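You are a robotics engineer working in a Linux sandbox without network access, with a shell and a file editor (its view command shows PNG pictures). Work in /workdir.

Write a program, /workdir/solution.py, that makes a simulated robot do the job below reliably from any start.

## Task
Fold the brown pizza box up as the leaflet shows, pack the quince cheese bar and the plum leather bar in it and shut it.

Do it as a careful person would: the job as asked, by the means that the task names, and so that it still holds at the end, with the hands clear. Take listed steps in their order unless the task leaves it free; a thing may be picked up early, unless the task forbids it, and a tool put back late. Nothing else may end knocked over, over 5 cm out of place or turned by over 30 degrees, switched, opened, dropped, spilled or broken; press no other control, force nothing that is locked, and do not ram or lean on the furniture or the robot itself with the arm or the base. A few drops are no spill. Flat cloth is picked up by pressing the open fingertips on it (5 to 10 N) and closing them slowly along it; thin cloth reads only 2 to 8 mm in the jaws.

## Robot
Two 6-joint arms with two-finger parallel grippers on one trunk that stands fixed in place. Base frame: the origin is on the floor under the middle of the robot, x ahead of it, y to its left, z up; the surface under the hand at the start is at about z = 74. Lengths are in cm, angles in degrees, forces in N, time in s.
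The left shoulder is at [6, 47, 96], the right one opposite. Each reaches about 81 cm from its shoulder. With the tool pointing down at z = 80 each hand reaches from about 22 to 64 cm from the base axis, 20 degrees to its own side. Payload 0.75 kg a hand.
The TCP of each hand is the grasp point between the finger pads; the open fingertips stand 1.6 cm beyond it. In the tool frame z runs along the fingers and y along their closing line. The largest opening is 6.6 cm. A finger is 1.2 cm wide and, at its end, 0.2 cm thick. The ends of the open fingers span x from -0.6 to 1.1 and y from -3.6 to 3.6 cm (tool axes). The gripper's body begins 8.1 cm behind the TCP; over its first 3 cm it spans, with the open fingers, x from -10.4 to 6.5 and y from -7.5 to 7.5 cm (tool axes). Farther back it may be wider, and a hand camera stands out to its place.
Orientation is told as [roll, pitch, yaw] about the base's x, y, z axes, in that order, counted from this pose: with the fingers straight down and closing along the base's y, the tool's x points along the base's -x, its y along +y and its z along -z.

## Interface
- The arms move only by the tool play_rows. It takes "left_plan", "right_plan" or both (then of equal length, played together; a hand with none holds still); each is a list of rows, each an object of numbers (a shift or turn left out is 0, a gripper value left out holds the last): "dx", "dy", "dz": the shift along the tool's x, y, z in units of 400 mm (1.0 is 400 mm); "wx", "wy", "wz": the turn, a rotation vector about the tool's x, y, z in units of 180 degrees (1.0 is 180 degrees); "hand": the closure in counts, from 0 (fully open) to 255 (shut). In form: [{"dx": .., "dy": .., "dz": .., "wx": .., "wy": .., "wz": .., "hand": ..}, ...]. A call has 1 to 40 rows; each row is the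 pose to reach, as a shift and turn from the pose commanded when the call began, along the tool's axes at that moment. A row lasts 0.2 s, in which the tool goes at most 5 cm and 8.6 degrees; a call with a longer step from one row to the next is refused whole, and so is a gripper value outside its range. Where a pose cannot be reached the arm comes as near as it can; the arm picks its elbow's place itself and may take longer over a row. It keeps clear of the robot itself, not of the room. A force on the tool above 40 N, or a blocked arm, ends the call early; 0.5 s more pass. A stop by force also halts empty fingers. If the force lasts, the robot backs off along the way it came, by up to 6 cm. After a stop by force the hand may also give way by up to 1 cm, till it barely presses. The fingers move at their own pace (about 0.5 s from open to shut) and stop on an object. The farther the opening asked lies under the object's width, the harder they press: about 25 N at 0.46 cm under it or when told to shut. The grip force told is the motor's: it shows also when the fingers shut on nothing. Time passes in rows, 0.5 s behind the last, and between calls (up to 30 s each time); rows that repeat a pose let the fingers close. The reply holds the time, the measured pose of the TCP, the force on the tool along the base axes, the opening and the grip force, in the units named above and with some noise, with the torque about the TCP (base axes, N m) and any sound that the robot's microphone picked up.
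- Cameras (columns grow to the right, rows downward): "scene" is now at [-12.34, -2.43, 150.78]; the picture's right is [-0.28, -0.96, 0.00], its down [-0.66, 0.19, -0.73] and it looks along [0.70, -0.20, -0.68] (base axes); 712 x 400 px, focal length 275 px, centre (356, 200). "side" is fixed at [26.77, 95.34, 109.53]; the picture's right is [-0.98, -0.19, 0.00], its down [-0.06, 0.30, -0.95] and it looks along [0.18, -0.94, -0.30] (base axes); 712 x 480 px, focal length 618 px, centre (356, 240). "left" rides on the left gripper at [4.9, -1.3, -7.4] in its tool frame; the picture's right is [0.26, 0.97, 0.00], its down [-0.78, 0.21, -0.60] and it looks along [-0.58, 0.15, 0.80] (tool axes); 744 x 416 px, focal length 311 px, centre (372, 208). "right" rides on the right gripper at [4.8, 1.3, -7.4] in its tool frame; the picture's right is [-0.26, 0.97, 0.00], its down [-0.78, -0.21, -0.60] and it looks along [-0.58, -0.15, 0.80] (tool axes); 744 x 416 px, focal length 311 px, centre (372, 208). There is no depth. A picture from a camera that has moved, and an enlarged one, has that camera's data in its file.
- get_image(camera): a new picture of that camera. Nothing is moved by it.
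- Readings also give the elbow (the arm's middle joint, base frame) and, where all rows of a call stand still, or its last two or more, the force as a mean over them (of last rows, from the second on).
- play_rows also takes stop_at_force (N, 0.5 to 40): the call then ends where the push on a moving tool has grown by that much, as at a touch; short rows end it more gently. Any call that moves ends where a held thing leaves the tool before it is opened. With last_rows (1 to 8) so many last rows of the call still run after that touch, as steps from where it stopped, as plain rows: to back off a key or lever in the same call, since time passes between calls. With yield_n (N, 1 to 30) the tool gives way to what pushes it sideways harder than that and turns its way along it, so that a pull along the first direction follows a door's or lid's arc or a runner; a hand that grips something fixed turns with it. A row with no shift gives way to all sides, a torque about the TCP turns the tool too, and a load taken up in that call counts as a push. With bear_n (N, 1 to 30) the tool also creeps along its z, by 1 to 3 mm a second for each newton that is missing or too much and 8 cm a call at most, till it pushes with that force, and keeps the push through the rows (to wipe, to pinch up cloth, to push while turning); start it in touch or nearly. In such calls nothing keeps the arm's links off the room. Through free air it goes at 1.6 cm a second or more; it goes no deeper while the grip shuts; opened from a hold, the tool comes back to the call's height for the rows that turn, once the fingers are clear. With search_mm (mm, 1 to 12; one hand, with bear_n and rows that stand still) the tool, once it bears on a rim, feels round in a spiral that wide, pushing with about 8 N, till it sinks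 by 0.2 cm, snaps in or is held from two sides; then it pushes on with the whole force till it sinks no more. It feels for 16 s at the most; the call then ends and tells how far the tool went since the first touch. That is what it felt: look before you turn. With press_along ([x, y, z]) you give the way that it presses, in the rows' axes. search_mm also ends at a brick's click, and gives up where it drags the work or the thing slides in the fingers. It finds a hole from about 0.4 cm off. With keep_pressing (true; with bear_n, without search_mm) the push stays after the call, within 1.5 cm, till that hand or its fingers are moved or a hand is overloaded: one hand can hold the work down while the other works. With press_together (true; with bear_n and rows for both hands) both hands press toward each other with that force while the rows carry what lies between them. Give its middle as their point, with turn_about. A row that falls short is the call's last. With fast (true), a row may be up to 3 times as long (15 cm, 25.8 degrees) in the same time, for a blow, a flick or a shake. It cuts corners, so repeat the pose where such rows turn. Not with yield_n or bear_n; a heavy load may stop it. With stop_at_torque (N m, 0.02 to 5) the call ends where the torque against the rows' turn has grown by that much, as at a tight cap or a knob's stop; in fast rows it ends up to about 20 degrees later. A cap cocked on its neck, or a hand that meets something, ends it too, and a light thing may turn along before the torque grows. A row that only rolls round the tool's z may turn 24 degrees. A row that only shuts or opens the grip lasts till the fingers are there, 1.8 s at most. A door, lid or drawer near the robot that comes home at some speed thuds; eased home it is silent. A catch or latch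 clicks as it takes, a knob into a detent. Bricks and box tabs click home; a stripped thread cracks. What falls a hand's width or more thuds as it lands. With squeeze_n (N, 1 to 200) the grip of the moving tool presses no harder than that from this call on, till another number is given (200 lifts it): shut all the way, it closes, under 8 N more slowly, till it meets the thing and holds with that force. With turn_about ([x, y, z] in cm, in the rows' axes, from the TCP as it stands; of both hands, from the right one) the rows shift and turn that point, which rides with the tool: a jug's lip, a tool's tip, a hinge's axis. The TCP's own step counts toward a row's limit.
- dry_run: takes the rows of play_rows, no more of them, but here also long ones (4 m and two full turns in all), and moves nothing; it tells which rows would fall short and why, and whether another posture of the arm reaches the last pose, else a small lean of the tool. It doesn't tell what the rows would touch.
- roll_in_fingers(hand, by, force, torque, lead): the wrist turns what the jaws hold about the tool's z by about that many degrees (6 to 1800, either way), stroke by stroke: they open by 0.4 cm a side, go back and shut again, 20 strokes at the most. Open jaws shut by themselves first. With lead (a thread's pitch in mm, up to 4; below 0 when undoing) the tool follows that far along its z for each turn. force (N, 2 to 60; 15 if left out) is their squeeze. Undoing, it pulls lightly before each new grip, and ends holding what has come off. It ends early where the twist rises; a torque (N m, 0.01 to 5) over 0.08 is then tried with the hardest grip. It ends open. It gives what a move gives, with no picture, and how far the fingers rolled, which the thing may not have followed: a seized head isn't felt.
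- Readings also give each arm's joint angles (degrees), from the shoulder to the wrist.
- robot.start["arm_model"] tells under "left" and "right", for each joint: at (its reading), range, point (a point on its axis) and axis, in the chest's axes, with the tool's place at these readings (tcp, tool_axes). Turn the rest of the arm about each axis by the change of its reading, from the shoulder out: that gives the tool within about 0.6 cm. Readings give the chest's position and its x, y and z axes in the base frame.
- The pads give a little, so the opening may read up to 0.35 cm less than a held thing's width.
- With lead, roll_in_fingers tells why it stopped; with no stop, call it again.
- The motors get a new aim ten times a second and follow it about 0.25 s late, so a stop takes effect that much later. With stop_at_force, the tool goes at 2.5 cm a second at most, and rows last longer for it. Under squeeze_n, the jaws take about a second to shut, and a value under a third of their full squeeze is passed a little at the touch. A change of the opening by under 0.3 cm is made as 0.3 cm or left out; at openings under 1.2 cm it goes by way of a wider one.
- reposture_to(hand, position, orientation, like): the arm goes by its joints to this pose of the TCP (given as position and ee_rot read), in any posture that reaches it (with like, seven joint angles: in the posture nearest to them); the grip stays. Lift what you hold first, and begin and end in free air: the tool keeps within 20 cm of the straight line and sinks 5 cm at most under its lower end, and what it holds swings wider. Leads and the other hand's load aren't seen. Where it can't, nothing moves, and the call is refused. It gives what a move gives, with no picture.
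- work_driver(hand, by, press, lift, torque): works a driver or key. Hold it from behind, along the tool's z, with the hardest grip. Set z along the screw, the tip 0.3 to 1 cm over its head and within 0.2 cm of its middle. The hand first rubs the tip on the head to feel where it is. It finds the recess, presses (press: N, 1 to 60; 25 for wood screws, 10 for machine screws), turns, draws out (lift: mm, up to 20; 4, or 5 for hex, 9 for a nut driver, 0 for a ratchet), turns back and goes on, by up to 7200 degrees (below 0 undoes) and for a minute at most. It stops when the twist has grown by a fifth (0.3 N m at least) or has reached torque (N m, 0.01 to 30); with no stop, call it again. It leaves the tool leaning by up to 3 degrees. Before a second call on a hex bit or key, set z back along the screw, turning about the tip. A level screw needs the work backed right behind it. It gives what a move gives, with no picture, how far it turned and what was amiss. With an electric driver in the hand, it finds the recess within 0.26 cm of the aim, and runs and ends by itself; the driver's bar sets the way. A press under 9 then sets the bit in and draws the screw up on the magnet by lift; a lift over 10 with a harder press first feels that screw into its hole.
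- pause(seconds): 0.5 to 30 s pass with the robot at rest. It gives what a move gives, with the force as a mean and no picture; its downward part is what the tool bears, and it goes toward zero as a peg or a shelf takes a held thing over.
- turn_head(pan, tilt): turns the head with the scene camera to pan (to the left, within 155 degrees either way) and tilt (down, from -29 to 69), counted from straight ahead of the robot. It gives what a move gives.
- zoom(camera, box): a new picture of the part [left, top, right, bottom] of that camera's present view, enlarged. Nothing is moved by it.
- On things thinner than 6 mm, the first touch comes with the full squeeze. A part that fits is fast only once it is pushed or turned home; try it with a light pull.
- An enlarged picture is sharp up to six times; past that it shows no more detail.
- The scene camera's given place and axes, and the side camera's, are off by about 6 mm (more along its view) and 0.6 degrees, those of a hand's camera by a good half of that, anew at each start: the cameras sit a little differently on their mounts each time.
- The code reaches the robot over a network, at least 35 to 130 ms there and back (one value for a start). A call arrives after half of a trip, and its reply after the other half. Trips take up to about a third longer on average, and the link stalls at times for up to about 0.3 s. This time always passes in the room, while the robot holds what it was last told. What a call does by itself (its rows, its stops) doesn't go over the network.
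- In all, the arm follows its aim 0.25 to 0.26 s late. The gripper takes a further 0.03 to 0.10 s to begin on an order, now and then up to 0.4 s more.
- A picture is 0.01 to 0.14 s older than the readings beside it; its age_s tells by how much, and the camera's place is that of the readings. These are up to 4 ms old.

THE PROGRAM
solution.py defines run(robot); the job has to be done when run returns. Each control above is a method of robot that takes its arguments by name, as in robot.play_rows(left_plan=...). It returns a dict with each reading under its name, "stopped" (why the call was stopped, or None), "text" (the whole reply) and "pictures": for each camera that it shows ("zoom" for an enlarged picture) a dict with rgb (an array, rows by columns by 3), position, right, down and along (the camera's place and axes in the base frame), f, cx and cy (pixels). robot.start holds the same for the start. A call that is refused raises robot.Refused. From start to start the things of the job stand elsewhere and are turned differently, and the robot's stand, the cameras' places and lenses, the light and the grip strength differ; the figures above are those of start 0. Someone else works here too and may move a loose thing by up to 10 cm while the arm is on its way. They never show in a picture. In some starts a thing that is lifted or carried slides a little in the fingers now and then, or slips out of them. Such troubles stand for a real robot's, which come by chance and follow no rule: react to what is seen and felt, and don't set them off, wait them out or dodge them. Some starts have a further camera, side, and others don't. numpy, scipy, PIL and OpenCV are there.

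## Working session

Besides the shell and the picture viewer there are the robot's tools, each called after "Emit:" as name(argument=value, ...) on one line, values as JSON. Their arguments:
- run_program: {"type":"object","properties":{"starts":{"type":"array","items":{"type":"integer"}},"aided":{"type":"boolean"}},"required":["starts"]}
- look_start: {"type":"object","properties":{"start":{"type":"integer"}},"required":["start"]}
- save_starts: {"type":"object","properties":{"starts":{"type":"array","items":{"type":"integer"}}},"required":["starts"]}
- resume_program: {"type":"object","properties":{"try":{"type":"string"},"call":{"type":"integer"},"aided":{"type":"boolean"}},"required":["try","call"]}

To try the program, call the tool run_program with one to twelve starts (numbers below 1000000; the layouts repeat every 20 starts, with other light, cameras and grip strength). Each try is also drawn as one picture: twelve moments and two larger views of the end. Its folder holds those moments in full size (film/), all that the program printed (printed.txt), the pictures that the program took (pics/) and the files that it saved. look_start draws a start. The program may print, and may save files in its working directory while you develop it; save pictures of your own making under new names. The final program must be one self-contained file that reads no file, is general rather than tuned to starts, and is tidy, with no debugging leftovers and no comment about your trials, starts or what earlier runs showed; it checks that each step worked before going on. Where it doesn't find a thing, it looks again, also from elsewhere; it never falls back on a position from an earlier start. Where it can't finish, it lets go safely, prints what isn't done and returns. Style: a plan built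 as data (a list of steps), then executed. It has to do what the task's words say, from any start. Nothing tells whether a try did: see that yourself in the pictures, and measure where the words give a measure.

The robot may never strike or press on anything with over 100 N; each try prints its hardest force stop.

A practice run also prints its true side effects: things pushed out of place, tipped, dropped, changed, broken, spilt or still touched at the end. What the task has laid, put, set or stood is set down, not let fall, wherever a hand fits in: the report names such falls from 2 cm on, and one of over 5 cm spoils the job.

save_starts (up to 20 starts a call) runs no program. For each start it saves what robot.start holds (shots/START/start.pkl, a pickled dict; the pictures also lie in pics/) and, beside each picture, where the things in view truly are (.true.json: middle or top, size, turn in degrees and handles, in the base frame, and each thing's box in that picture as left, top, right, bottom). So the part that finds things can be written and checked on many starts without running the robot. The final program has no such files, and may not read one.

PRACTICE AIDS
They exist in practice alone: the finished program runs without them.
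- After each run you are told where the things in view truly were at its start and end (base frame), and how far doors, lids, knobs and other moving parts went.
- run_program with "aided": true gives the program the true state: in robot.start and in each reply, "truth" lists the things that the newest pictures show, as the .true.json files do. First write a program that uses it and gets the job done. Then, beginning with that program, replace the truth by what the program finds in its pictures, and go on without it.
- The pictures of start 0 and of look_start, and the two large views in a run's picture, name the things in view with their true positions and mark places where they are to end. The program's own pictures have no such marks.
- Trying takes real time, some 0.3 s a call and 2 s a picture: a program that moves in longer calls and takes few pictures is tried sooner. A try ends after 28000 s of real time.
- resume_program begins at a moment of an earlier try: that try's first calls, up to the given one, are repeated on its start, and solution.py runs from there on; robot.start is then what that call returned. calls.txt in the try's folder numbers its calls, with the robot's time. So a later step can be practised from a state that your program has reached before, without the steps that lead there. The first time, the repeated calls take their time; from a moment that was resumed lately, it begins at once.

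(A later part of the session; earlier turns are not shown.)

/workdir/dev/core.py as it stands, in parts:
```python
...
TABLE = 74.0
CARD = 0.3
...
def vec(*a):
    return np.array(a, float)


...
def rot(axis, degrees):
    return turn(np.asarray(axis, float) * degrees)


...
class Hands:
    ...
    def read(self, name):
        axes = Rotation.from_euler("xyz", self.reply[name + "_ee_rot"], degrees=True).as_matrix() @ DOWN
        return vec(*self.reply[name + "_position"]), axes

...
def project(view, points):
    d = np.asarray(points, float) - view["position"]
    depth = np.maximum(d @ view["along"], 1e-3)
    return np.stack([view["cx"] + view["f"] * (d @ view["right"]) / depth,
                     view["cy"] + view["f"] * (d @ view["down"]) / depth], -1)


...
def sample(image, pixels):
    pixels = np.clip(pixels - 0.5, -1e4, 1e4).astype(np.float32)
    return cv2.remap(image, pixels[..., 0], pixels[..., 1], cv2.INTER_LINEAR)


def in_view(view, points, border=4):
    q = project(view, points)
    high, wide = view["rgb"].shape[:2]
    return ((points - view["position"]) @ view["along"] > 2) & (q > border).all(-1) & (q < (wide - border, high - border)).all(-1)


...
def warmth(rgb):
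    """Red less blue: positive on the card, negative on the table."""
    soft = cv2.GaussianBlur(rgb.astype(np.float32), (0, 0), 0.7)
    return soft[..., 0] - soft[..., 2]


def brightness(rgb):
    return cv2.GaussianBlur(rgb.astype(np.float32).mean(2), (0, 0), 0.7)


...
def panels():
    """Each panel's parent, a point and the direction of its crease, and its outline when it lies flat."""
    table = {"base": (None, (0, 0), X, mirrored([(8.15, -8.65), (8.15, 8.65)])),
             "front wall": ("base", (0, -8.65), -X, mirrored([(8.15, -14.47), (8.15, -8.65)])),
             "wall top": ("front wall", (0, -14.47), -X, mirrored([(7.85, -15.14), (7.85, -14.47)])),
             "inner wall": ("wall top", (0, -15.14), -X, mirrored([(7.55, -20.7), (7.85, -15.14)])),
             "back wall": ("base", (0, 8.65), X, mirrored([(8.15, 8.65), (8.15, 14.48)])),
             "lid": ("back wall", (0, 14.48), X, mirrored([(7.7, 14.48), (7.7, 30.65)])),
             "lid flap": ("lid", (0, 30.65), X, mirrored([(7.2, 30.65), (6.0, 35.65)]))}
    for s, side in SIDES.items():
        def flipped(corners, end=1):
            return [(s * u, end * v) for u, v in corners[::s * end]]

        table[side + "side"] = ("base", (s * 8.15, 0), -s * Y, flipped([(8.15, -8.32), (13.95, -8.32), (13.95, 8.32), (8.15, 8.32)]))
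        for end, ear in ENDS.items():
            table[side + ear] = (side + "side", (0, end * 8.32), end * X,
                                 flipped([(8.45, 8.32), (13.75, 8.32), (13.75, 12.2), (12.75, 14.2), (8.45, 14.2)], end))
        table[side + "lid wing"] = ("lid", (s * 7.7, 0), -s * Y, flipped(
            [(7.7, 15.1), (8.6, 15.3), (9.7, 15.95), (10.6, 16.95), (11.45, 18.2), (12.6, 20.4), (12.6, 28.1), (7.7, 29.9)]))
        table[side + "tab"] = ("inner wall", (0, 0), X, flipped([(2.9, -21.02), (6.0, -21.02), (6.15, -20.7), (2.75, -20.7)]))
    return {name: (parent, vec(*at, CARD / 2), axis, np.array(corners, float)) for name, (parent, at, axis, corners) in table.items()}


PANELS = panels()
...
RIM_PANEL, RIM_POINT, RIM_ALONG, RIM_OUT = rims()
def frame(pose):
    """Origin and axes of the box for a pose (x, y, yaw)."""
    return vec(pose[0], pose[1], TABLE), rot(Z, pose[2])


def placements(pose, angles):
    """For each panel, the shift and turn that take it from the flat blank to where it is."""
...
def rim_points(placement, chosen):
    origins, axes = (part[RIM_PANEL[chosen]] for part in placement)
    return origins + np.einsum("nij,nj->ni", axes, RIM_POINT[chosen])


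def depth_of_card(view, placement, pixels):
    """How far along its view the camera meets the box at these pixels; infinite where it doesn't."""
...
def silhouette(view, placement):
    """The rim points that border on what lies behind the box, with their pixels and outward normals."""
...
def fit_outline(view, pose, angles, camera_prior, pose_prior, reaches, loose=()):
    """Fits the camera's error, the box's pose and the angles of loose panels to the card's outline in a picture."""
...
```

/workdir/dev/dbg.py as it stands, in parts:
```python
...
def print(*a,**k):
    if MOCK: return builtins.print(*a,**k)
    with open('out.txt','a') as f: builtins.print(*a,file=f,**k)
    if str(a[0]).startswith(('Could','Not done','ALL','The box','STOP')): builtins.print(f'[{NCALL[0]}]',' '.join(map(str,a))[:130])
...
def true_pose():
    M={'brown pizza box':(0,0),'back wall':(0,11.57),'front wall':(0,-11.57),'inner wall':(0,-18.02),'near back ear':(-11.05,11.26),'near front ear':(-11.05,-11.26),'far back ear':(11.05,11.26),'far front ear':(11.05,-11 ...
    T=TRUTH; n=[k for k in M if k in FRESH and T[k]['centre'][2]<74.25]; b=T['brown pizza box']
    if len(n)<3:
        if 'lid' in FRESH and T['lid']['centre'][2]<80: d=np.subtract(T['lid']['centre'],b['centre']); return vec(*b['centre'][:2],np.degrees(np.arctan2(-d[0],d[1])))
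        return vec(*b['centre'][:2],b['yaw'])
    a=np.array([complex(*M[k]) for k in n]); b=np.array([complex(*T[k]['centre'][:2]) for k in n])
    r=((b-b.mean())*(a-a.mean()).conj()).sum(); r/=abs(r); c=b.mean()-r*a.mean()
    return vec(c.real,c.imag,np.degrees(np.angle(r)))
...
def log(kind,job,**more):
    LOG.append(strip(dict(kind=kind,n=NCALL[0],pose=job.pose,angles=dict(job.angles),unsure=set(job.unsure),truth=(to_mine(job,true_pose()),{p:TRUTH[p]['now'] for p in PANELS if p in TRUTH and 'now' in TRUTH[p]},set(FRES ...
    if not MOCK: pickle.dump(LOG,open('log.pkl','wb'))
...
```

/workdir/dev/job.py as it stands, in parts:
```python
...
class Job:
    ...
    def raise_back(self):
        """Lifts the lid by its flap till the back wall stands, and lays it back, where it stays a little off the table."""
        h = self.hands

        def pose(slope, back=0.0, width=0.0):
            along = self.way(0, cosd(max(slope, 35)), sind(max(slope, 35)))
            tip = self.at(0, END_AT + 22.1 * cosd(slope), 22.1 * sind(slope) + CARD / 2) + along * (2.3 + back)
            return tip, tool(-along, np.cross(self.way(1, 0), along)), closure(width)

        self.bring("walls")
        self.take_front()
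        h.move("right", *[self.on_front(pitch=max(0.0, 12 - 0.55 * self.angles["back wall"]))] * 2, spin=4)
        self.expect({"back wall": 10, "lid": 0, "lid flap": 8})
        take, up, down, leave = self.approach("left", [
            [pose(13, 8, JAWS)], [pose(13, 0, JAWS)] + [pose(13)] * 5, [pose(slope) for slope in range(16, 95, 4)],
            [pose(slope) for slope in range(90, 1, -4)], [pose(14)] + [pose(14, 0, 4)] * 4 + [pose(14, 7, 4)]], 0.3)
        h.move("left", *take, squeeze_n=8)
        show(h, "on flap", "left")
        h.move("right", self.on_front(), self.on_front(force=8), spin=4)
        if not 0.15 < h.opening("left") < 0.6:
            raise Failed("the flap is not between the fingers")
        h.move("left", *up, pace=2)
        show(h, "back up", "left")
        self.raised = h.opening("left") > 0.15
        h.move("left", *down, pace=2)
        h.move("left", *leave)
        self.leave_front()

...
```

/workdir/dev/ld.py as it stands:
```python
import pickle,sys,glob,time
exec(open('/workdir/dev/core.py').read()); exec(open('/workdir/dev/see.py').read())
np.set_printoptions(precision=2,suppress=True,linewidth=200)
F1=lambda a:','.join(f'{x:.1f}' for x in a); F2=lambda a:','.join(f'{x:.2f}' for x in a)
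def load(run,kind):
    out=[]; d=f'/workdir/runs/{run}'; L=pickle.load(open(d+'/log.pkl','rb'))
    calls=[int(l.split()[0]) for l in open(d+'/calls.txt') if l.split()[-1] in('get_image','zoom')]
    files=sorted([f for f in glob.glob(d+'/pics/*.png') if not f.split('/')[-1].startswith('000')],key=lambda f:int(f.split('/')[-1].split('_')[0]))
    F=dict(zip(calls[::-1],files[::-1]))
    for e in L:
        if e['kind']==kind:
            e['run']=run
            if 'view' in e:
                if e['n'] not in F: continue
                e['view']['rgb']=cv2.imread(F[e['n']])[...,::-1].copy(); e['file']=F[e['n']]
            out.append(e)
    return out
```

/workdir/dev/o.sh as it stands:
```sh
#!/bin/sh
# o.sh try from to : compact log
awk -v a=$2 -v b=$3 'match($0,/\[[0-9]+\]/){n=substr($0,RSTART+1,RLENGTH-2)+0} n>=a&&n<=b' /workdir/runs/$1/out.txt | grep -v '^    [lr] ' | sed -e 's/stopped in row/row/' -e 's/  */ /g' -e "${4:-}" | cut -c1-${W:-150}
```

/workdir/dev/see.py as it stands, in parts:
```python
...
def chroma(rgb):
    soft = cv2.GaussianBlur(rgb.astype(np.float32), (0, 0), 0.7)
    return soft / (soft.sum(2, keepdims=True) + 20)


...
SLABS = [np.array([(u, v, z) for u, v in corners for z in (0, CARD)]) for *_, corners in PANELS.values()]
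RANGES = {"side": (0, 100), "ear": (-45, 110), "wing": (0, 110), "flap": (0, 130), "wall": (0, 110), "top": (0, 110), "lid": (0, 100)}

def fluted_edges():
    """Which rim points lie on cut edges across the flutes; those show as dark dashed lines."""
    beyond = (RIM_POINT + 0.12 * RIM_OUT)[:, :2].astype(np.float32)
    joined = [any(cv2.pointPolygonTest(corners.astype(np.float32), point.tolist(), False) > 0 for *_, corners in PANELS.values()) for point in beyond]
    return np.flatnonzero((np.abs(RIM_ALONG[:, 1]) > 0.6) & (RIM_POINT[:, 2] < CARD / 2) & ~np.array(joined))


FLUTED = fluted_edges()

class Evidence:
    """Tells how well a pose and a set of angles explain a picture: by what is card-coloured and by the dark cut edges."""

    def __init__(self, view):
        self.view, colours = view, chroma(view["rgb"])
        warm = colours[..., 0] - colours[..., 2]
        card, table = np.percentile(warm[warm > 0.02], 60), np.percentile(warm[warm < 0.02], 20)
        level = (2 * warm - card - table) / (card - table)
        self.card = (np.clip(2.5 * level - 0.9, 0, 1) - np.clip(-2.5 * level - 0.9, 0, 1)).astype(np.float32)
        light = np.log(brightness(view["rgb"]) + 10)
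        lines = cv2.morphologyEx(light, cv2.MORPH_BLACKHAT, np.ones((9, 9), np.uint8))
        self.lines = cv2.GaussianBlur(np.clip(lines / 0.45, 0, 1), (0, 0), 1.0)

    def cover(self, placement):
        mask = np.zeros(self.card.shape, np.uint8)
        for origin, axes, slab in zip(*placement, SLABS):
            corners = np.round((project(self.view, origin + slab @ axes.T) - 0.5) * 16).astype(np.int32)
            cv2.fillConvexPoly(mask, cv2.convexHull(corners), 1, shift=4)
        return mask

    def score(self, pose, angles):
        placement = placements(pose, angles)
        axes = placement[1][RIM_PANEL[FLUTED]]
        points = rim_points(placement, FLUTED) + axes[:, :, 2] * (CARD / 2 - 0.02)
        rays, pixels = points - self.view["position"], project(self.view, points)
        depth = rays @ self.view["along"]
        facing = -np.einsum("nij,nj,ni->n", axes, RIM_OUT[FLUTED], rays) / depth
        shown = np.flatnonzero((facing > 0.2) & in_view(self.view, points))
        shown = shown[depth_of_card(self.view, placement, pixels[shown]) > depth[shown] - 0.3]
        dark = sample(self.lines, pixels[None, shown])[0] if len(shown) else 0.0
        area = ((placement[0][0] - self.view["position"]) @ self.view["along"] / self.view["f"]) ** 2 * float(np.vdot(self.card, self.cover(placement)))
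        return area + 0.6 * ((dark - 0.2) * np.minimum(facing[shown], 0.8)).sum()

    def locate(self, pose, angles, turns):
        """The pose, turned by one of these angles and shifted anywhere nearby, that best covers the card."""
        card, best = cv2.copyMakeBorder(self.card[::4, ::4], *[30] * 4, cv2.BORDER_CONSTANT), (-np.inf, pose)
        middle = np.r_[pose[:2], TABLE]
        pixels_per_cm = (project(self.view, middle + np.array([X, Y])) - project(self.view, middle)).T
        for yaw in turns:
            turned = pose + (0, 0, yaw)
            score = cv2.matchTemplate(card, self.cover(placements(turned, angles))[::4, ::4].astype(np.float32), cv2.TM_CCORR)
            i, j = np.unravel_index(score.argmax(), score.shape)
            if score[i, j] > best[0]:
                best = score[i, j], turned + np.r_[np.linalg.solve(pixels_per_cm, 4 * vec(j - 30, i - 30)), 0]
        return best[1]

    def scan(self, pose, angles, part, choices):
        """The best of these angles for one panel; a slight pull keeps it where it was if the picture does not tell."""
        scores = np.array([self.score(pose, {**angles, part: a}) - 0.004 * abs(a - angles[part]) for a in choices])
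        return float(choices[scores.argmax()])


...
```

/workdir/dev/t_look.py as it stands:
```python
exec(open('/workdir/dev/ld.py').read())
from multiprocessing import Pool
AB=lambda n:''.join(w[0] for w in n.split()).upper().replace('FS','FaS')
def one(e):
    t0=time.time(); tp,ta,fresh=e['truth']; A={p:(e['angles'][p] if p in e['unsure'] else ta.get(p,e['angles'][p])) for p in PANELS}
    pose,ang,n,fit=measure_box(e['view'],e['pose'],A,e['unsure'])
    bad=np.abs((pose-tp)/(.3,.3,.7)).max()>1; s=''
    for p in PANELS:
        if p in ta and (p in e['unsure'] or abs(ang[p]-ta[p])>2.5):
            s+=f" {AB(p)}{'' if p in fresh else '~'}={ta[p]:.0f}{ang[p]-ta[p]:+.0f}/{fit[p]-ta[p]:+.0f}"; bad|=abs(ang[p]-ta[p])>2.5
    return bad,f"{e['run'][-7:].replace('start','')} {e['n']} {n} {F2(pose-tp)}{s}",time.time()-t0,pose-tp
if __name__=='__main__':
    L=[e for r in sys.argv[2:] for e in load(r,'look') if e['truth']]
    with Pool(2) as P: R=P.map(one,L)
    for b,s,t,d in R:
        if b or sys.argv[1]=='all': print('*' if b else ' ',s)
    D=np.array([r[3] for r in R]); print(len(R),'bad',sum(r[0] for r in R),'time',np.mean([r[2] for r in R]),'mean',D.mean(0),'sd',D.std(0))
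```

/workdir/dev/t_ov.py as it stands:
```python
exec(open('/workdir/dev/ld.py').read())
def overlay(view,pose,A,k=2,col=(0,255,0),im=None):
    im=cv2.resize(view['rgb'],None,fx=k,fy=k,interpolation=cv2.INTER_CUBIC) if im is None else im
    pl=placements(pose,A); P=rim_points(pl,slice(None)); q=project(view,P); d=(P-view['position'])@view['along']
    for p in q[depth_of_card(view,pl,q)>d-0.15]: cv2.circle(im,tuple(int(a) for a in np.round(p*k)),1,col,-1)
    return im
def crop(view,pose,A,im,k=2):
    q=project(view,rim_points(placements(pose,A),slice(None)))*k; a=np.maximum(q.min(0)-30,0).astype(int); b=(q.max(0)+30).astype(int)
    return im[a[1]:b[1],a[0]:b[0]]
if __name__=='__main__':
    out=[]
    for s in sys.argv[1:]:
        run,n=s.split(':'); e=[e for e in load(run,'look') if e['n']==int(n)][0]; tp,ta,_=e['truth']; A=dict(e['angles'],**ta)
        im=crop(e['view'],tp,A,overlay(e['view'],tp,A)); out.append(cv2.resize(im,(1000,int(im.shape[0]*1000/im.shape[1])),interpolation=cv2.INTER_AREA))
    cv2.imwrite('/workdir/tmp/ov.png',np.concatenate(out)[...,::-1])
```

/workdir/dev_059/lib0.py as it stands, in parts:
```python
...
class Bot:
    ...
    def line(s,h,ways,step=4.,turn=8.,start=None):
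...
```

View /workdir/tmp/ov.png

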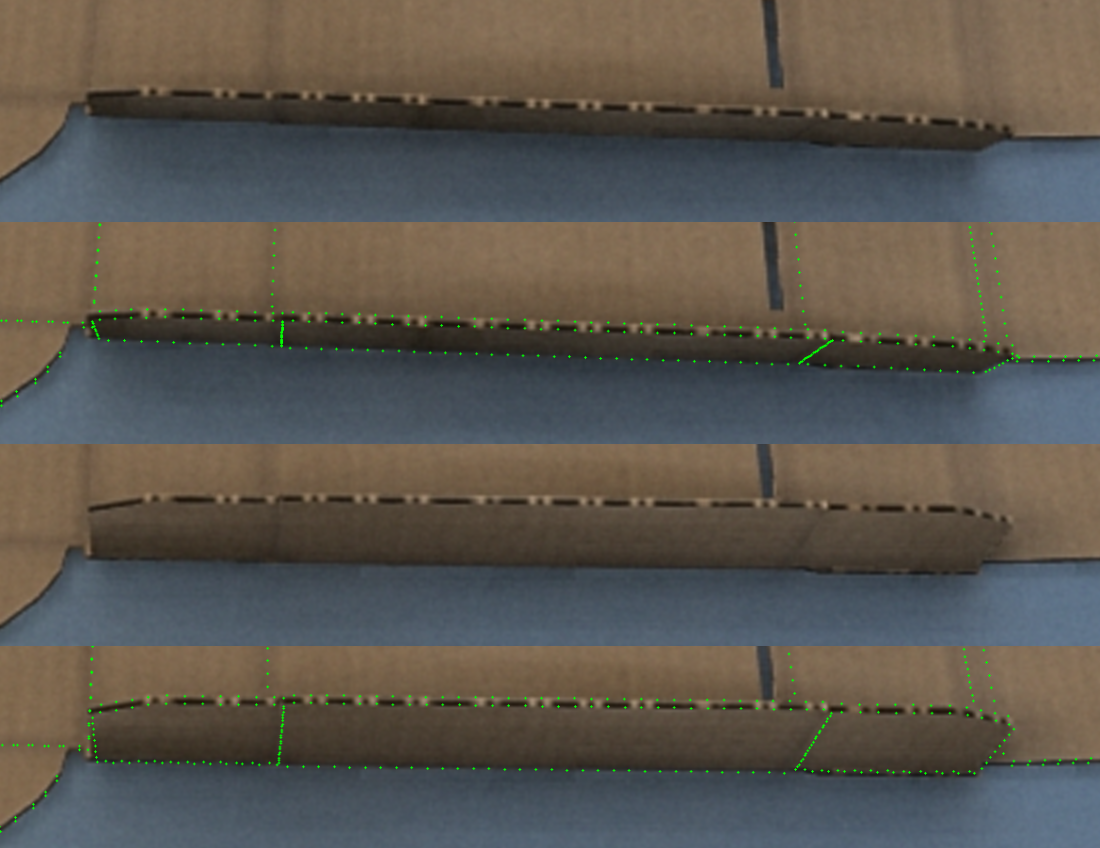

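```bash
cd /workdir; export OMP_NUM_THREADS=1 OPENBLAS_NUM_THREADS=1; cat > tmp/a.py <<'EOF'
exec(open('/workdir/dev/ld.py').read())
names=list(PANELS)
for run in ('061_start10','061_start2','061_start3'):
  last=None
  for e in load(run,'look'):
    if not e['truth']: continue
    tp,ta,_=e['truth']; A=dict(e['angles'],**ta); v=e['view']
    if last is not None and abs(A['far side']-last)<3: continue
    last=A['far side']
    x,_,_=fit_outline(v,tp,A,[1e-3]*6,(2,2,4),(4,3)); p=tp+x[6:9]; pl=placements(p,A)
    ch,q,n=silhouette(v,pl); s=np.arange(-6,6.01,.1); line=sample(warmth(v['rgb']),q[:,None]+n[:,None]*s[None,:,None])
    ok=(line[:,0]>12)&(line[:,-1]<-10); d=s[np.argmax(line<0,1)]-.05; mid=s[np.argmax(line<(line[:,:1]+line[:,-1:])/2,1)]-.05
    def g(parts,o):
        m=ok&np.isin(RIM_PANEL[ch],[names.index(k) for k in parts])&(RIM_OUT[ch]@vec(*o,0)>.9)
        return f'{np.median(d[m]):5.2f}/{np.median(mid[m]):5.2f}' if m.any() else '     -     '
    print(run[-2:],e['n'],f"{A['far side']:3.0f}",'top',g(['far side'],(1,0)),'fear',g(['far front ear'],(0,-1)),'bear',g(['far back ear'],(0,1)),'wing',g(['far lid wing'],(1,0)),'flap',g(['lid flap'],(0,1)),'iw',g(['inner wall'],(0,-1)),'iwu',g(['inner wall'],(1,0)),g(['inner wall'],(-1,0)))
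EOF
python3 tmp/a.py; grep -h "bar " runs/061_*/out.txt
```

```text
10 51  -0 top -0.15/-0.85 fear  0.75/ 0.15 bear  1.05/ 0.45 wing  0.25/-0.35 flap -0.35/-0.95 iw -0.00/-0.65 iwu  0.75/ 0.15      -     
10 112  26 top -0.35/-1.05 fear  1.25/ 0.30 bear  1.35/ 0.55 wing  0.35/-0.25 flap -0.35/-0.95 iw -0.45/-1.05 iwu  0.15/-0.35 -0.55/-1.25
10 125  35 top -0.25/-0.90 fear  1.40/ 0.30 bear  1.35/ 0.55 wing  0.35/-0.25 flap -0.35/-0.95 iw -0.25/-0.95 iwu  0.25/-0.25 -0.45/-1.35
10 151  65 top -0.45/-1.15 fear  0.85/-0.05 bear  1.30/ 0.65 wing  0.35/-0.25 flap -0.40/-0.95 iw -0.45/-1.05 iwu  0.55/ 0.15 -1.05/-1.75
10 165  76 top -0.45/-1.15 fear  0.75/-0.15 bear  1.35/ 0.65 wing  0.25/-0.35 flap -0.35/-0.95 iw -0.35/-0.95 iwu  0.85/ 0.35 -1.25/-1.95
10 193  87 top -0.45/-1.05 fear  0.40/ 0.05 bear  0.95/ 0.45 wing  0.45/-0.05 flap -0.55/-1.15 iw -0.35/-0.95 iwu  0.55/ 0.05 -1.05/-1.75
t2 51  -0 top -0.25/-0.55 fear  0.65/ 0.60 bear  1.00/ 0.60 wing  0.55/ 0.25 flap -0.35/-0.75 iw -0.35/-0.45 iwu -0.45/-0.35  0.05/-0.15
t2 112  25 top -0.15/-0.45 fear  1.00/ 0.75 bear  1.40/ 0.65 wing  0.35/ 0.25 flap -0.80/-1.15 iw -0.30/-0.40 iwu -0.05/-0.05 -0.35/-0.65
t2 125  34 top -0.25/-0.45 fear  0.85/ 0.70 bear  1.50/ 0.85 wing  0.45/ 0.25 flap -0.45/-0.80 iw -0.25/-0.45 iwu  0.15/ 0.15 -0.45/-0.85
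t2 139  64 top -0.45/-0.75 fear  0.50/ 0.45 bear  1.15/ 0.65 wing  0.55/ 0.35 flap -0.65/-0.95 iw -0.25/-0.45 iwu  0.65/ 0.65 -1.15/-1.45
t2 152  75 top -0.65/-0.85 fear  0.15/ 0.15 bear  1.00/ 0.55 wing  0.35/ 0.25 flap -0.65/-0.95 iw -0.55/-0.65 iwu  0.85/ 0.85 -1.45/-1.75
t2 179  87 top -0.75/-0.95 fear  0.10/ 0.35 bear  0.35/ 0.15 wing  0.65/ 0.45 flap -0.95/-1.25 iw -0.35/-0.45 iwu  0.25/ 0.15 -0.75/-0.95
t3 52  -0 top -0.25/-0.05 fear  0.40/ 0.55 bear  0.75/ 0.90 wing  0.35/ 0.35 flap -0.25/-0.05 iw -0.05/ 0.05 iwu  0.35/ 0.65      -     
t3 121  26 top -0.25/-0.15 fear  1.45/ 1.25 bear  0.90/ 0.90 wing  0.25/ 0.45 flap -0.65/-0.50 iw -0.15/-0.00 iwu  0.15/ 0.35 -1.05/-0.95
t3 134  34 top -0.15/-0.05 fear  1.30/ 1.05 bear  0.95/ 0.90 wing  0.35/ 0.45 flap -0.35/-0.25 iw -0.05/ 0.15 iwu  0.05/ 0.25 -0.85/-1.50
t3 157  43 top -0.25/-0.15 fear  1.20/ 0.95 bear  0.75/ 0.75 wing  0.45/ 0.65 flap -0.60/-0.45 iw -0.15/-0.05 iwu  0.35/ 0.55 -1.35/-1.25
t3 171  15 top -0.25/-0.15 fear  1.30/ 1.10 bear  0.90/ 0.90 wing  0.35/ 0.55 flap -0.70/-0.55 iw -0.15/-0.05 iwu -0.05/ 0.25 -0.85/-0.75
t3 240  20 top      -      fear  1.50/ 1.25 bear  0.65/ 0.45 wing  0.45/ 0.35 flap -0.85/-0.65 iw -0.05/ 0.10 iwu -0.55/-0.25 -0.15/-0.05
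t3 254  26 top      -      fear  1.65/ 1.40 bear  0.60/ 0.45 wing  0.50/ 0.05 flap -0.85/-0.65 iw -0.15/ 0.05 iwu -0.75/-0.55  0.05/ 0.15
  bar q 26.2,-19.4,-24.0 0.79 scene 26.2,-19.2,-24.0 true 26.0,-19.2,-23.6
  bar p 47.6,-6.8,33.0 0.76 scene 47.0,-7.2,36.0 true 46.9,-7.3,33.8
  bar q 34.0,-9.6,3.0 0.85 scene 33.8,-9.6,3.0 true 33.6,-9.5,-176.2
  bar p 36.8,-25.8,-87.0 0.85 scene 37.0,-25.6,-84.0 true 37.0,-25.5,-266.0
Could not move the bars out of the way at this go: the plum leather bar is not between the fingers
  bar p 36.4,-26.0,-90.0 0.85 scene 37.0,-25.6,-90.0 true 36.7,-25.7,-267.0
  bar q 27.6,-15.0,18.0 0.84 scene 27.4,-15.2,18.0 true 27.4,-15.2,-163.0
  bar p 46.4,-25.8,24.0 0.78 scene 46.2,-25.6,21.0 true 45.8,-25.8,-158.9
  bar q 21.6,-23.0,60.0 0.74 scene 22.2,-22.8,60.0 true 22.3,-22.5,59.1
  bar q 21.6,-23.2,60.0 0.56 scene 21.6,-23.0,60.0 true 22.3,-22.5,59.1
  bar q 21.8,-23.0,60.0 0.79 scene 22.2,-22.4,60.0 true 22.3,-22.5,59.1
  bar q 21.6,-23.2,60.0 0.59 scene 21.8,-23.0,60.0 true 22.3,-22.5,59.1
  bar q 21.8,-22.8,60.0 0.80 scene 22.2,-22.4,60.0 true 22.3,-22.5,59.1
  bar q 21.6,-23.2,60.0 0.61 scene 21.8,-22.8,60.0 true 22.3,-22.5,59.1
  bar q 21.8,-23.0,60.0 0.80 scene 22.2,-22.4,60.0 true 22.3,-22.5,59.1
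  bar q 21.6,-23.2,60.0 0.59 scene 21.8,-23.0,60.0 true 22.3,-22.5,59.1
  bar q 21.8,-23.0,60.0 0.76 scene 22.2,-22.8,60.0 true 22.3,-22.5,59.1
  bar q 21.6,-23.2,60.0 0.60 scene 21.8,-23.0,60.0 true 22.3,-22.5,59.1
```

```bash
cd /workdir; python3 - <<'EOF'
import json,glob
for s in (0,3,10):
    T={}
    for f in glob.glob(f'shots/{s}/pics/*.true.json'):
        for t in json.load(open(f))['things']: T[t['name']]=t
    for n,t in T.items():
        if s==0 or 'ear' in n or 'side' in n: print(s,n.replace('brown pizza box ',''),t.get('size'),t.get('centre'),t.get('yaw'),[k for k in t if k not in('name','size','centre','yaw')] if s==0 and 'ear' in n else '')
EOF
```

```text
0 brown pizza box [16.3, 17.3, 0.3] [42.2, 10.4, 74.1] -10.0 
0 quince cheese bar [4.6, 9.5, 1.7] [37.3, -24.0, 74.8] -64.0 
0 inside [13.6, 13.6] None -10.0 
0 plum leather bar [4.6, 9.5, 1.7] [63.2, -18.3, 74.8] -99.0 
0 left front ear None [29.3, 1.3, 74.1] None ['handles', 'moves', 'axis', 'pivot', 'now', 'shut_open', 'box']
0 left side None [31.3, 12.3, 74.1] None 
0 inner wall None [39.0, -7.4, 74.1] None 
0 front wall None [40.1, -1.0, 74.1] None 
0 wall top None [39.5, -4.2, 74.1] None 
0 left back ear None [33.3, 23.4, 74.1] None ['handles', 'moves', 'axis', 'pivot', 'now', 'shut_open', 'box']
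0 back wall None [44.2, 21.8, 74.1] None 
0 right front ear None [51.0, -2.7, 74.1] None ['handles', 'moves', 'axis', 'pivot', 'now', 'shut_open', 'box']
0 right side None [53.1, 8.4, 74.1] None 
0 left lid wing None [36.5, 34.8, 74.1] None 
0 right back ear None [55.0, 19.5, 74.1] None ['handles', 'moves', 'axis', 'pivot', 'now', 'shut_open', 'box']
3 inside [13.6, 13.6] None -17.0 
3 right side None [42.6, 7.3, 74.1] None 
3 left side None [21.4, 13.7, 74.1] None 
3 right back ear None [45.8, 18.0, 74.1] None 
3 left back ear None [24.7, 24.5, 74.1] None 
3 right front ear None [39.2, -3.5, 74.1] None 
3 left front ear None [18.1, 3.0, 74.1] None 
10 inside [13.6, 13.6] None -7.0 
10 right back ear None [44.3, 21.1, 74.1] None 
10 right side None [42.8, 9.9, 74.1] None 
10 left back ear None [22.4, 23.9, 74.1] None 
10 left side None [20.9, 12.7, 74.1] None 
10 right front ear None [41.4, -1.3, 74.1] None 
```

```bash
cd /workdir; export OMP_NUM_THREADS=1 OPENBLAS_NUM_THREADS=1; python3 - <<'EOF'
import sys; sys.path.insert(0,'/workdir/dev'); from ed import E
c=E('core')
c.rep("(13.75, 12.2), (12.75, 14.2), (8.45, 14.2)]","(13.75, 12.25), (12.75, 14.26), (8.45, 14.26)]").rep("(6.0, 35.65)","(6.0, 35.6)").rep("(13.95, -8.32), (13.95, 8.32)","(13.93, -8.32), (13.93, 8.32)").rep("(13.75, 8.32), (13.75, 12.25)","(13.73, 8.32), (13.73, 12.25)")
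s=E('see')
s.cut("class Evidence:",None,'''class Evidence:
    """Tells how well a pose and a set of angles explain a picture: by what is card-coloured and by the dark cut edges."""

    def __init__(self, view):
        self.view, colours = view, chroma(view["rgb"])
        warm = colours[..., 0] - colours[..., 2]
        card, table = np.percentile(warm[warm > 0.02], 60), np.percentile(warm[warm < 0.02], 20)
        self.card = (np.clip(2 * warm / card - 0.4, 0, 1) - np.clip(2 * warm / table - 0.4, 0, 1)).astype(np.float32)
        light = np.log(brightness(view["rgb"]) + 10)
        lines = cv2.morphologyEx(light, cv2.MORPH_BLACKHAT, np.ones((9, 9), np.uint8))
        self.lines = cv2.GaussianBlur(np.clip(lines / 0.45, 0, 1), (0, 0), 1.0)

    def dim_foot(self, pose):
        """The foot of the near side is dark at any angle, so it does not count as a cut edge."""
        origin, axes = frame(pose)
        ends = project(self.view, origin + np.array([(-8.25, -15, 0.15), (-8.25, 15, 0.15)]) @ axes.T)
        foot = cv2.line(np.zeros(self.lines.shape, np.uint8), *ends.astype(int).tolist(), 1, 7) > 0
        self.lines[foot] = np.minimum(self.lines[foot], 0.3)

    def cover(self, placement):
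        mask = np.zeros(self.card.shape, np.uint8)
        for origin, axes, slab in zip(*placement, SLABS):
            corners = np.round((project(self.view, origin + slab @ axes.T) - 1) * 16).astype(np.int32)
            cv2.fillConvexPoly(mask, cv2.convexHull(corners), 1, shift=4)
        return cv2.erode(mask, np.ones((2, 2), np.uint8))

    def score(self, pose, angles):
        view, placement = self.view, placements(pose, angles)
        axes = placement[1][RIM_PANEL[FLUTED]]
        points = rim_points(placement, FLUTED) + axes[:, :, 2] * (CARD / 2 - 0.02)
        rays, pixels = points - view["position"], project(view, points)
        depth = rays @ view["along"]
        facing = -np.einsum("nij,nj,ni->n", axes, RIM_OUT[FLUTED], rays) / depth
        shown = np.flatnonzero((facing > 0.2) & in_view(view, points))
        shown = shown[depth_of_card(view, placement, pixels[shown]) > depth[shown] - 0.3]
        dark = sample(self.lines, pixels[None, shown])[0] if len(shown) else 0.0
        pixel = (frame(pose)[0] - view["position"]) @ view["along"] / view["f"]
        return pixel ** 2 * cv2.mean(self.card, self.cover(placement))[0] * 0 + pixel ** 2 * float(np.vdot(self.card, self.cover(placement))) + 0.6 * ((dark - 0.2) * np.minimum(facing[shown], 0.8)).sum()

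    def locate(self, pose, angles, turns):
        """The pose, turned by one of these angles and shifted anywhere nearby, that best covers the card."""
        card, best = cv2.copyMakeBorder(self.card[::4, ::4], *[30] * 4, cv2.BORDER_CONSTANT), (-np.inf, pose)
        middle = np.r_[pose[:2], TABLE]
        pixels_per_cm = (project(self.view, middle + np.array([X, Y])) - project(self.view, middle)).T
        for yaw in turns:
            turned = pose + (0, 0, yaw)
            score = cv2.matchTemplate(card, self.cover(placements(turned, angles))[::4, ::4].astype(np.float32), cv2.TM_CCORR)
            i, j = np.unravel_index(score.argmax(), score.shape)
            if score[i, j] > best[0]:
                best = score[i, j], turned + np.r_[np.linalg.solve(pixels_per_cm, 4 * vec(j - 30, i - 30)), 0]
        return best[1]

    def scan(self, pose, angles, choices):
        """The best of the choices of angles for some panels; a slight pull keeps them where they were if the picture does not tell."""
        tries = [dict(zip(choices, values)) for values in product(*choices.values())]
        return {**angles, **max(tries, key=lambda t: self.score(pose, {**angles, **t}) - 0.004 * sum(abs(t[p] - angles[p]) for p in t))}


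def measure_box(view, pose, angles, unsure):
    """The box's pose and angles in a picture, from where they were expected; unsure panels are sought at any angle."""
    evidence = Evidence(view)
    parts = [part for part in PANELS if part in unsure]
    bent = [part for part in PANELS if part in unsure or abs(angles[part]) > 3]

    def refit(reaches):
        x, _, count = fit_outline(view, pose, angles, [1e-3] * 6, (2, 2, 4), reaches, bent)
        return pose + x[6:9], {**angles, **{part: angles[part] + a for part, a in zip(bent, x[9:])}}, count

    def span(part, step):
        return np.r_[angles[part], np.arange(*RANGES[part.split()[-1]], step)]

    pose = evidence.locate(pose, angles, range(-14, 15, 2))
    pose, _, _ = refit((16, 8, 4))
    evidence.dim_foot(pose)
    for chain in CHAINS:
        if unsure.issuperset(chain):
            angles = evidence.scan(pose, angles, {part: span(part, 22.0) for part in chain})
    for _ in range(2):
        for part in parts:
            angles = evidence.scan(pose, angles, {part: span(part, 2.0)})
        pose, _, count = refit((6, 3, 3))
    for part in bent:
        angles = evidence.scan(pose, angles, {part: angles[part] + np.arange(-8, 8.1, 1.0)})
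    pose, fitted, count = refit((3, 3))
    return pose, angles, count, fitted
''').rep("pixel ** 2 * cv2.mean(self.card, self.cover(placement))[0] * 0 + ","").rep("\n\n\ndef fluted_edges",'\nCHAINS = (("front wall", "wall top", "inner wall"), ("back wall", "lid"))\n\n\ndef fluted_edges')
EOF
time python3 dev/t_look.py bad 061_start10 061_start2 061_start3 061_start7
```

```text
* 10 112 230 0.07,0.09,0.07 FaS~=26-4/-1
* 10 125 278 0.08,0.07,0.05 FaS~=35+13/+9
* 10 135 294 0.06,0.10,0.08 FaS~=35+8/+10
* 10 398 243 0.10,0.10,0.19 FW=0-2/-3 WT=0+0/+0 IW=14+87/+87
* _2 112 235 0.01,0.13,-0.07 FaS~=25-3/-0
* _2 125 290 -0.00,0.14,-0.17 FaS~=34+17/+13
* _2 239 344 -0.01,0.15,-0.03 NS~=66-3/+0
* _2 339 336 0.00,0.16,-0.03 IW=15-3/-1
* _2 362 312 -0.00,0.15,-0.16 IW=15-3/-1 FFE=78+0/+0 FBE=92+8/+8 NFE=77-0/-0
* _2 386 313 -0.00,0.14,-0.11 IW=15-3/-1 FFE=92-0/+1 FBE=92+8/+8 NFE=92-0/-0
* _2 400 238 0.03,0.13,-0.05 FW=0-2/-2 WT=0+0/+0 IW=15+86/+86
* _3 121 234 0.05,0.03,0.10 FaS~=26-4/-1
* _3 134 281 0.02,0.01,-0.02 FaS~=34+14/+9
* _3 157 213 0.08,0.04,0.02 FaS~=43+6/+6
* _3 195 234 0.07,0.05,0.15 FaS~=15-1/-1 FFE=0-1/+1 FBE=-0-3/+0
* _3 218 258 0.05,0.09,0.08 FaS~=16+3/+3 NS=24-1/+0
* _3 227 281 0.06,0.07,0.17 FaS~=16+3/+4
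* _3 240 291 0.06,0.09,0.16 FaS~=20+3/+0 NS=35-1/+0
* _3 264 253 0.10,0.10,0.22 NS=67-3/+1
* _3 291 279 0.09,0.09,0.14 FaS~=23+3/+1 NS=84-0/-0 NFE=-10-0/+0 NBE=-10-0/+1
* _3 300 329 0.10,0.08,0.11 FaS~=23-3/-2
* _3 321 320 0.11,0.06,0.13 FaS~=23-3/-2 FBE=1-4/+0 NBE=78+0/+0
* _3 344 310 0.12,0.07,0.20 FBE=1-4/+0 NBE=92+1/+1
* _3 359 307 0.12,0.07,0.13 FaS~=23-3/-2 FBE=1-4/+0
* _3 375 309 0.13,0.08,0.25 FBE=1-5/+0
82 bad 25 time 0.6830378625451065 mean [0.04 0.09 0.05] sd [0.04 0.05 0.1 ]
real	0m29.796s
user	0m56.746s
sys	0m0.313s
```

```bash
cd /workdir; export OMP_NUM_THREADS=1 OPENBLAS_NUM_THREADS=1; cat > tmp/a.py <<'EOF'
exec(open('/workdir/dev/t_ov.py').read().split("if __name__")[0])
out=[]
for run,n in (('061_start2',362),):
    e=[e for e in load(run,'look') if e['n']==n][0]; tp,ta,_=e['truth']; A=dict(e['angles'],**ta); ev=Evidence(e['view'])
    an=np.arange(70,115,3.)
    tot=np.array([ev.score(tp,{**A,'far back ear':a}) for a in an]); print(F1(an),F1(tot-tot.max()),sep='\n')
    P=tp[:2]+np.array([(-11,-13),(11,15),(-11,15),(11,-13)])@rot(Z,tp[2])[:2,:2].T; q=project(e['view'],np.c_[P,[78]*4])*3; a=np.maximum(q.min(0),0).astype(int); b=q.max(0).astype(int)
    for im in (cv2.resize(e['view']['rgb'],None,fx=3,fy=3,interpolation=cv2.INTER_CUBIC),overlay(e['view'],tp,A,3)):
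        im=im[a[1]:b[1],a[0]:b[0]]; out.append(cv2.resize(im,(700,int(im.shape[0]*700/im.shape[1])),interpolation=cv2.INTER_AREA))
cv2.imwrite('tmp/ov.png',np.concatenate(out,1)[...,::-1])
EOF
python3 tmp/a.py
```

```text
70.0,73.0,76.0,79.0,82.0,85.0,88.0,91.0,94.0,97.0,100.0,103.0,106.0,109.0,112.0
-5.3,-4.9,-4.4,-3.9,-3.3,-2.6,-1.6,-0.2,-1.2,-0.5,0.0,-0.1,-0.5,-0.9,-1.2
```

View /workdir/tmp/ov.png

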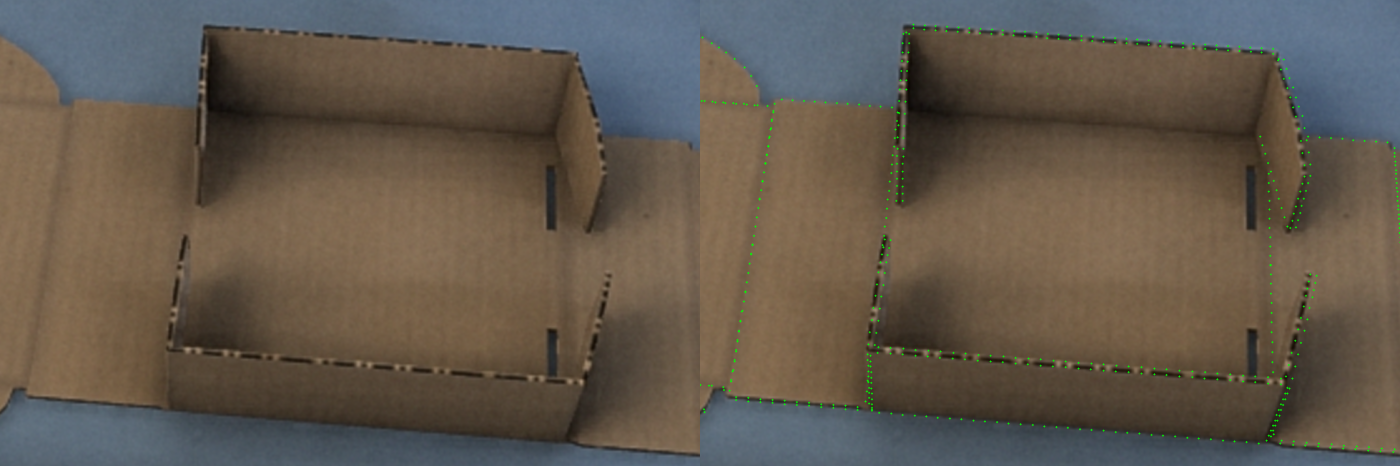

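```bash
cd /workdir; W=260 sh dev/o.sh 061_start7 50 80; grep -n "cal " runs/061_start7/out.txt; cat dev/guard2.py | head -40; cat dev/feas.py
```

```text
== [51] move the bars out of the way t=62 | @40.4,-0.6 -13 t0
 bar p 46.4,-25.8,24.0 0.78 scene 46.2,-25.6,21.0 true 45.8,-25.8,-158.9
 [56] carry r:e -0.1,-0.1,-0.2 F -3,-2,5 o4.61 | @40.4,-0.6 -13 t0
 [57] carry r:e -0.1,-0.1,-0.2 F 1,0,-9 o4.61 | @40.4,-0.6 -13 t0
 [58] carry r:e 0.0,-0.2,-0.2 F 14,5,-7 o4.61 | @40.4,-0.6 -13 t0
 [59] put r:e 0.0,-0.2,-0.0 F -1,-0,8 o4.61 | @40.4,-0.6 -13 t0
== [63] move the bars out of the way t=80 | @40.4,-0.6 -13 t0
 bar q 21.6,-23.0,60.0 0.74 scene 22.2,-22.8,60.0 true 22.3,-22.5,59.1
 bar q 21.6,-23.2,60.0 0.56 scene 21.6,-23.0,60.0 true 22.3,-22.5,59.1
 [75] TEXT None right hand out of reach, approached as far as the arm can: row 2 (row 2: the arm would meet the robot's body; short by 0.7 cm and 0.0 degrees)
Could not move the bars out of the way at this go: a hand fell short of its place
== [80] move the bars out of the way t=102 | @40.4,-0.6 -13 t0
 bar q 21.8,-23.0,60.0 0.79 scene 22.2,-22.4,60.0 true 22.3,-22.5,59.1
 bar q 21.6,-23.2,60.0 0.59 scene 21.8,-23.0,60.0 true 22.3,-22.5,59.1
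23:  cal 20 pose [ 40.14  -1.16 -13.57] [ 40.43  -0.6  -12.7 ] rms [0.12 0.11 0.06 0.19 0.21 0.16] 1.0,0.6,-0.6,-0.6,-0.9,-1.4 -1.7,-0.7,1.1,2.1,2.0,-2.9
import pickle
exec(open('dev/core.py').read())
data=pickle.load(open('/tmp/gd.pkl','rb'))
from scipy.spatial.distance import cdist
def seg(h,a,b): return h[0]-np.linspace(a,b,40)[:,None]*h[1][:,2]
for a in(0,3,6,9,12):
  d=[cdist(seg(r,a,21.6),seg(b,a,21.6)).min() for r,_,b in data if b is not None]
  f=[cdist(seg(r,a,21.6),seg(l,a,21.6)).min() for r,l,b in data if b is None]
  print(a,np.percentile(d,[0,10,25,50,75,90,100]).round(1),np.percentile(f,[0,10,25,50]).round(1))
rows=[]
for r,l,b in data:
  h=b or l
  D=cdist(seg(r,0,21.6),seg(h,0,21.6)); i,j=np.unravel_index(D.argmin(),D.shape)
  rows.append((b is not None,round(D.min(),1),round(i*21.6/39),round(j*21.6/39),round(np.linalg.norm(r[0]-h[0]),1),round(np.linalg.norm(r[3]-h[3]),1)))
print([tuple(float(x) for x in r[1:]) for r in rows if r[0]][:25])
import sys,pickle,numpy as np
from multiprocessing import Pool
exec(open('dev/core.py').read()); exec(open('dev/see.py').read()); exec(open('dev/job.py').read())
show=note=lambda *a:None
st=pickle.load(open('shots/0/start.pkl','rb'))
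class R: start=st; Refused=KeyError
LEAF=drawn([np.array([(51.5,-14),(51,28),(49,35),(49,45),(79,45),(79,-14)])]); ROOM=distance_to(LEAF)-distance_to(~LEAF)
class Any(float):
    def __sub__(s,o): return s
    __add__=__sub__
    def __abs__(s): return 0.0
    def __lt__(s,o): return True
    __gt__=__lt__
Hands.opening=lambda h,n:Any(1); Hands.tip=Hands.goal; Hands.settle=lambda *a,**k:None
def play(h,rows,**k):
    for n,r in rows.items():
        a=h.arms[n]
        for q,c,push in r[::-3]:
            p,A=a.forward(q+a.give(q,push)); b=p+A@TIP+BODY@A.T
            if np.linalg.norm(a.links(q)[1]-a.shoulder)>60.0: raise Failed('reach')
            if (b[:,0]+.4*np.maximum(0,b[:,2]-83)).min()<18.1: raise Failed('guard')
            if on_map(ROOM,b-0.2*(b[:,2:]-74)*X).min()<0: raise Failed('leaf')
        a.aim,a.push=r[-1][0],r[-1][2]
Hands.play=play; Job.bring=lambda *a:None; Job.look=lambda j:None
def side(sg,a): return lambda j:(j.angles.update({SIDES[sg]+'side':a}),j.fold_side(sg))
def ears(e): return lambda j:(j.fold_ears(e),j.fold_ears(e))
def hov(f): return lambda j:(j.angles.update({'back wall':10}),f(j))
OPS={'far0':side(1,0),'far25':side(1,25),'far40':side(1,40),'far67':side(1,67),'far78':side(1,78),'near0':side(-1,0),'near25':side(-1,25),'near40':side(-1,40),'near67':side(-1,67),'near78':side(-1,78),
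 'bears':ears(1),'fears':ears(-1),'iw':Job.lift_inner_wall,'front':Job.fold_front,'back':Job.raise_back,'fwing':hov(lambda j:j.fold_rim(1)),'nwing':hov(lambda j:j.fold_rim(-1)),'flap':hov(lambda j:j.fold_rim(0)),'shut':Job.shut_lid}
def ok(op,pose):
    j=Job(R); j.room=ROOM; j.pose=vec(*pose)
    for n,a in j.hands.arms.items(): a.aim=a.drive=a.motors_at(*PARK[n]); a.lost=False
    try: OPS[op](j); return ''
    except Failed as e: return str(e)[0] if len(str(e))<6 else 'r'
def span(a):
    op,y,yaw=a; res={}
    for x0 in (35,38,32,41):
        if not ok(op,(x0,y,yaw)): break
    else: return '   --    '
    out=[]
    for d in(-1,1):
        lo,hi,why=0,12,'?'
        for _ in range(4):
            m=(lo+hi)/2; w=ok(op,(x0+d*m,y,yaw))
            if w: hi,why=m,w
            else: lo=m
        out.append(f'{x0+d*lo:.0f}{why}')
    return f' {out[0]}-{out[1]} '
if __name__=='__main__':
    ys=eval(sys.argv[1]); yaws=eval(sys.argv[2])
    with Pool(2) as P:
        for op in sys.argv[3:]:
            r=P.map(span,[(op,y,w) for w in yaws for y in ys])
            for k,w in enumerate(yaws): print(f'{op:6s} {w:3d}|',*r[k*len(ys):(k+1)*len(ys)],sep='')
```

```bash
cd /workdir; export OMP_NUM_THREADS=1 OPENBLAS_NUM_THREADS=1; cat > tmp/a.py <<'EOF'
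exec(open('/workdir/dev/ld.py').read())
L=[e for r in ('061_start10','061_start2','061_start3') for e in load(r,'look') if e['truth']]
for K,sat,bl in ((9,.45,1.0),(7,.45,1.0),(5,.35,1.0),(5,.35,.7)):
  R=[]
  for e in L:
    tp,ta,_=e['truth']; A=dict(e['angles'],**ta)
    parts=[p for p in PANELS if p in e['unsure'] and (p.endswith('ear') or p=='near side') and A[p]>60]
    if not parts: continue
    x,_,_=fit_outline(e['view'],tp,A,[1e-3]*6,(2,2,4),(4,3)); tp=tp+x[6:9]
    ev=Evidence(e['view']); light=np.log(brightness(e['view']['rgb'])+10)
    ev.lines=cv2.GaussianBlur(np.clip(cv2.morphologyEx(light,cv2.MORPH_BLACKHAT,np.ones((K,K),np.uint8))/sat,0,1),(0,0),bl); ev.dim_foot(tp)
    for p in parts:
        an=np.arange(40,110,1.); s=np.array([ev.score(tp,{**A,p:a}) for a in an]); near=np.abs(an-A[p])<=5
        R.append(f"{''.join(w[0] for w in p.split())}{A[p]:.0f}:{s[near].max()-s[~near].max():.1f}")
  print(K,sat,bl,*R)
EOF
python3 tmp/a.py
```

```text
9 0.45 1.0 ns70:2.5 ns84:4.7 fbe78:1.2 nbe77:1.8 fbe92:0.4 nbe92:0.3 ffe78:1.9 nfe77:1.6 ffe92:1.6 nfe92:1.4 ns66:1.0 ns79:2.8 ns84:8.5 fbe78:0.7 nbe77:1.6 fbe92:0.8 nbe92:0.9 ffe78:1.7 nfe77:1.2 ffe92:0.6 nfe92:1.0 ns67:0.8 ns79:3.3 ns84:7.8 nbe78:1.8 nbe92:0.6
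7 0.45 1.0 ns70:2.8 ns84:5.3 fbe78:1.8 nbe77:1.7 fbe92:0.8 nbe92:0.2 ffe78:1.9 nfe77:1.6 ffe92:1.6 nfe92:1.3 ns66:0.4 ns79:3.3 ns84:8.9 fbe78:1.5 nbe77:1.6 fbe92:1.0 nbe92:0.9 ffe78:1.6 nfe77:1.2 ffe92:0.8 nfe92:1.0 ns67:0.5 ns79:4.3 ns84:8.1 nbe78:1.8 nbe92:0.4
5 0.35 1.0 ns70:4.4 ns84:6.7 fbe78:1.9 nbe77:1.8 fbe92:1.4 nbe92:0.9 ffe78:1.8 nfe77:1.7 ffe92:1.8 nfe92:1.4 ns66:2.2 ns79:5.9 ns84:10.6 fbe78:1.8 nbe77:1.6 fbe92:1.3 nbe92:0.9 ffe78:1.6 nfe77:1.2 ffe92:1.0 nfe92:1.2 ns67:2.7 ns79:7.0 ns84:9.9 nbe78:2.0 nbe92:0.5
5 0.35 0.7 ns70:5.5 ns84:8.2 fbe78:2.4 nbe77:2.0 fbe92:1.9 nbe92:1.2 ffe78:2.1 nfe77:1.9 ffe92:2.1 nfe92:1.6 ns66:3.1 ns79:7.2 ns84:12.1 fbe78:2.1 nbe77:1.9 fbe92:1.6 nbe92:1.0 ffe78:2.0 nfe77:1.4 ffe92:1.2 nfe92:1.4 ns67:3.5 ns79:8.1 ns84:11.3 nbe78:2.3 nbe92:0.7
```

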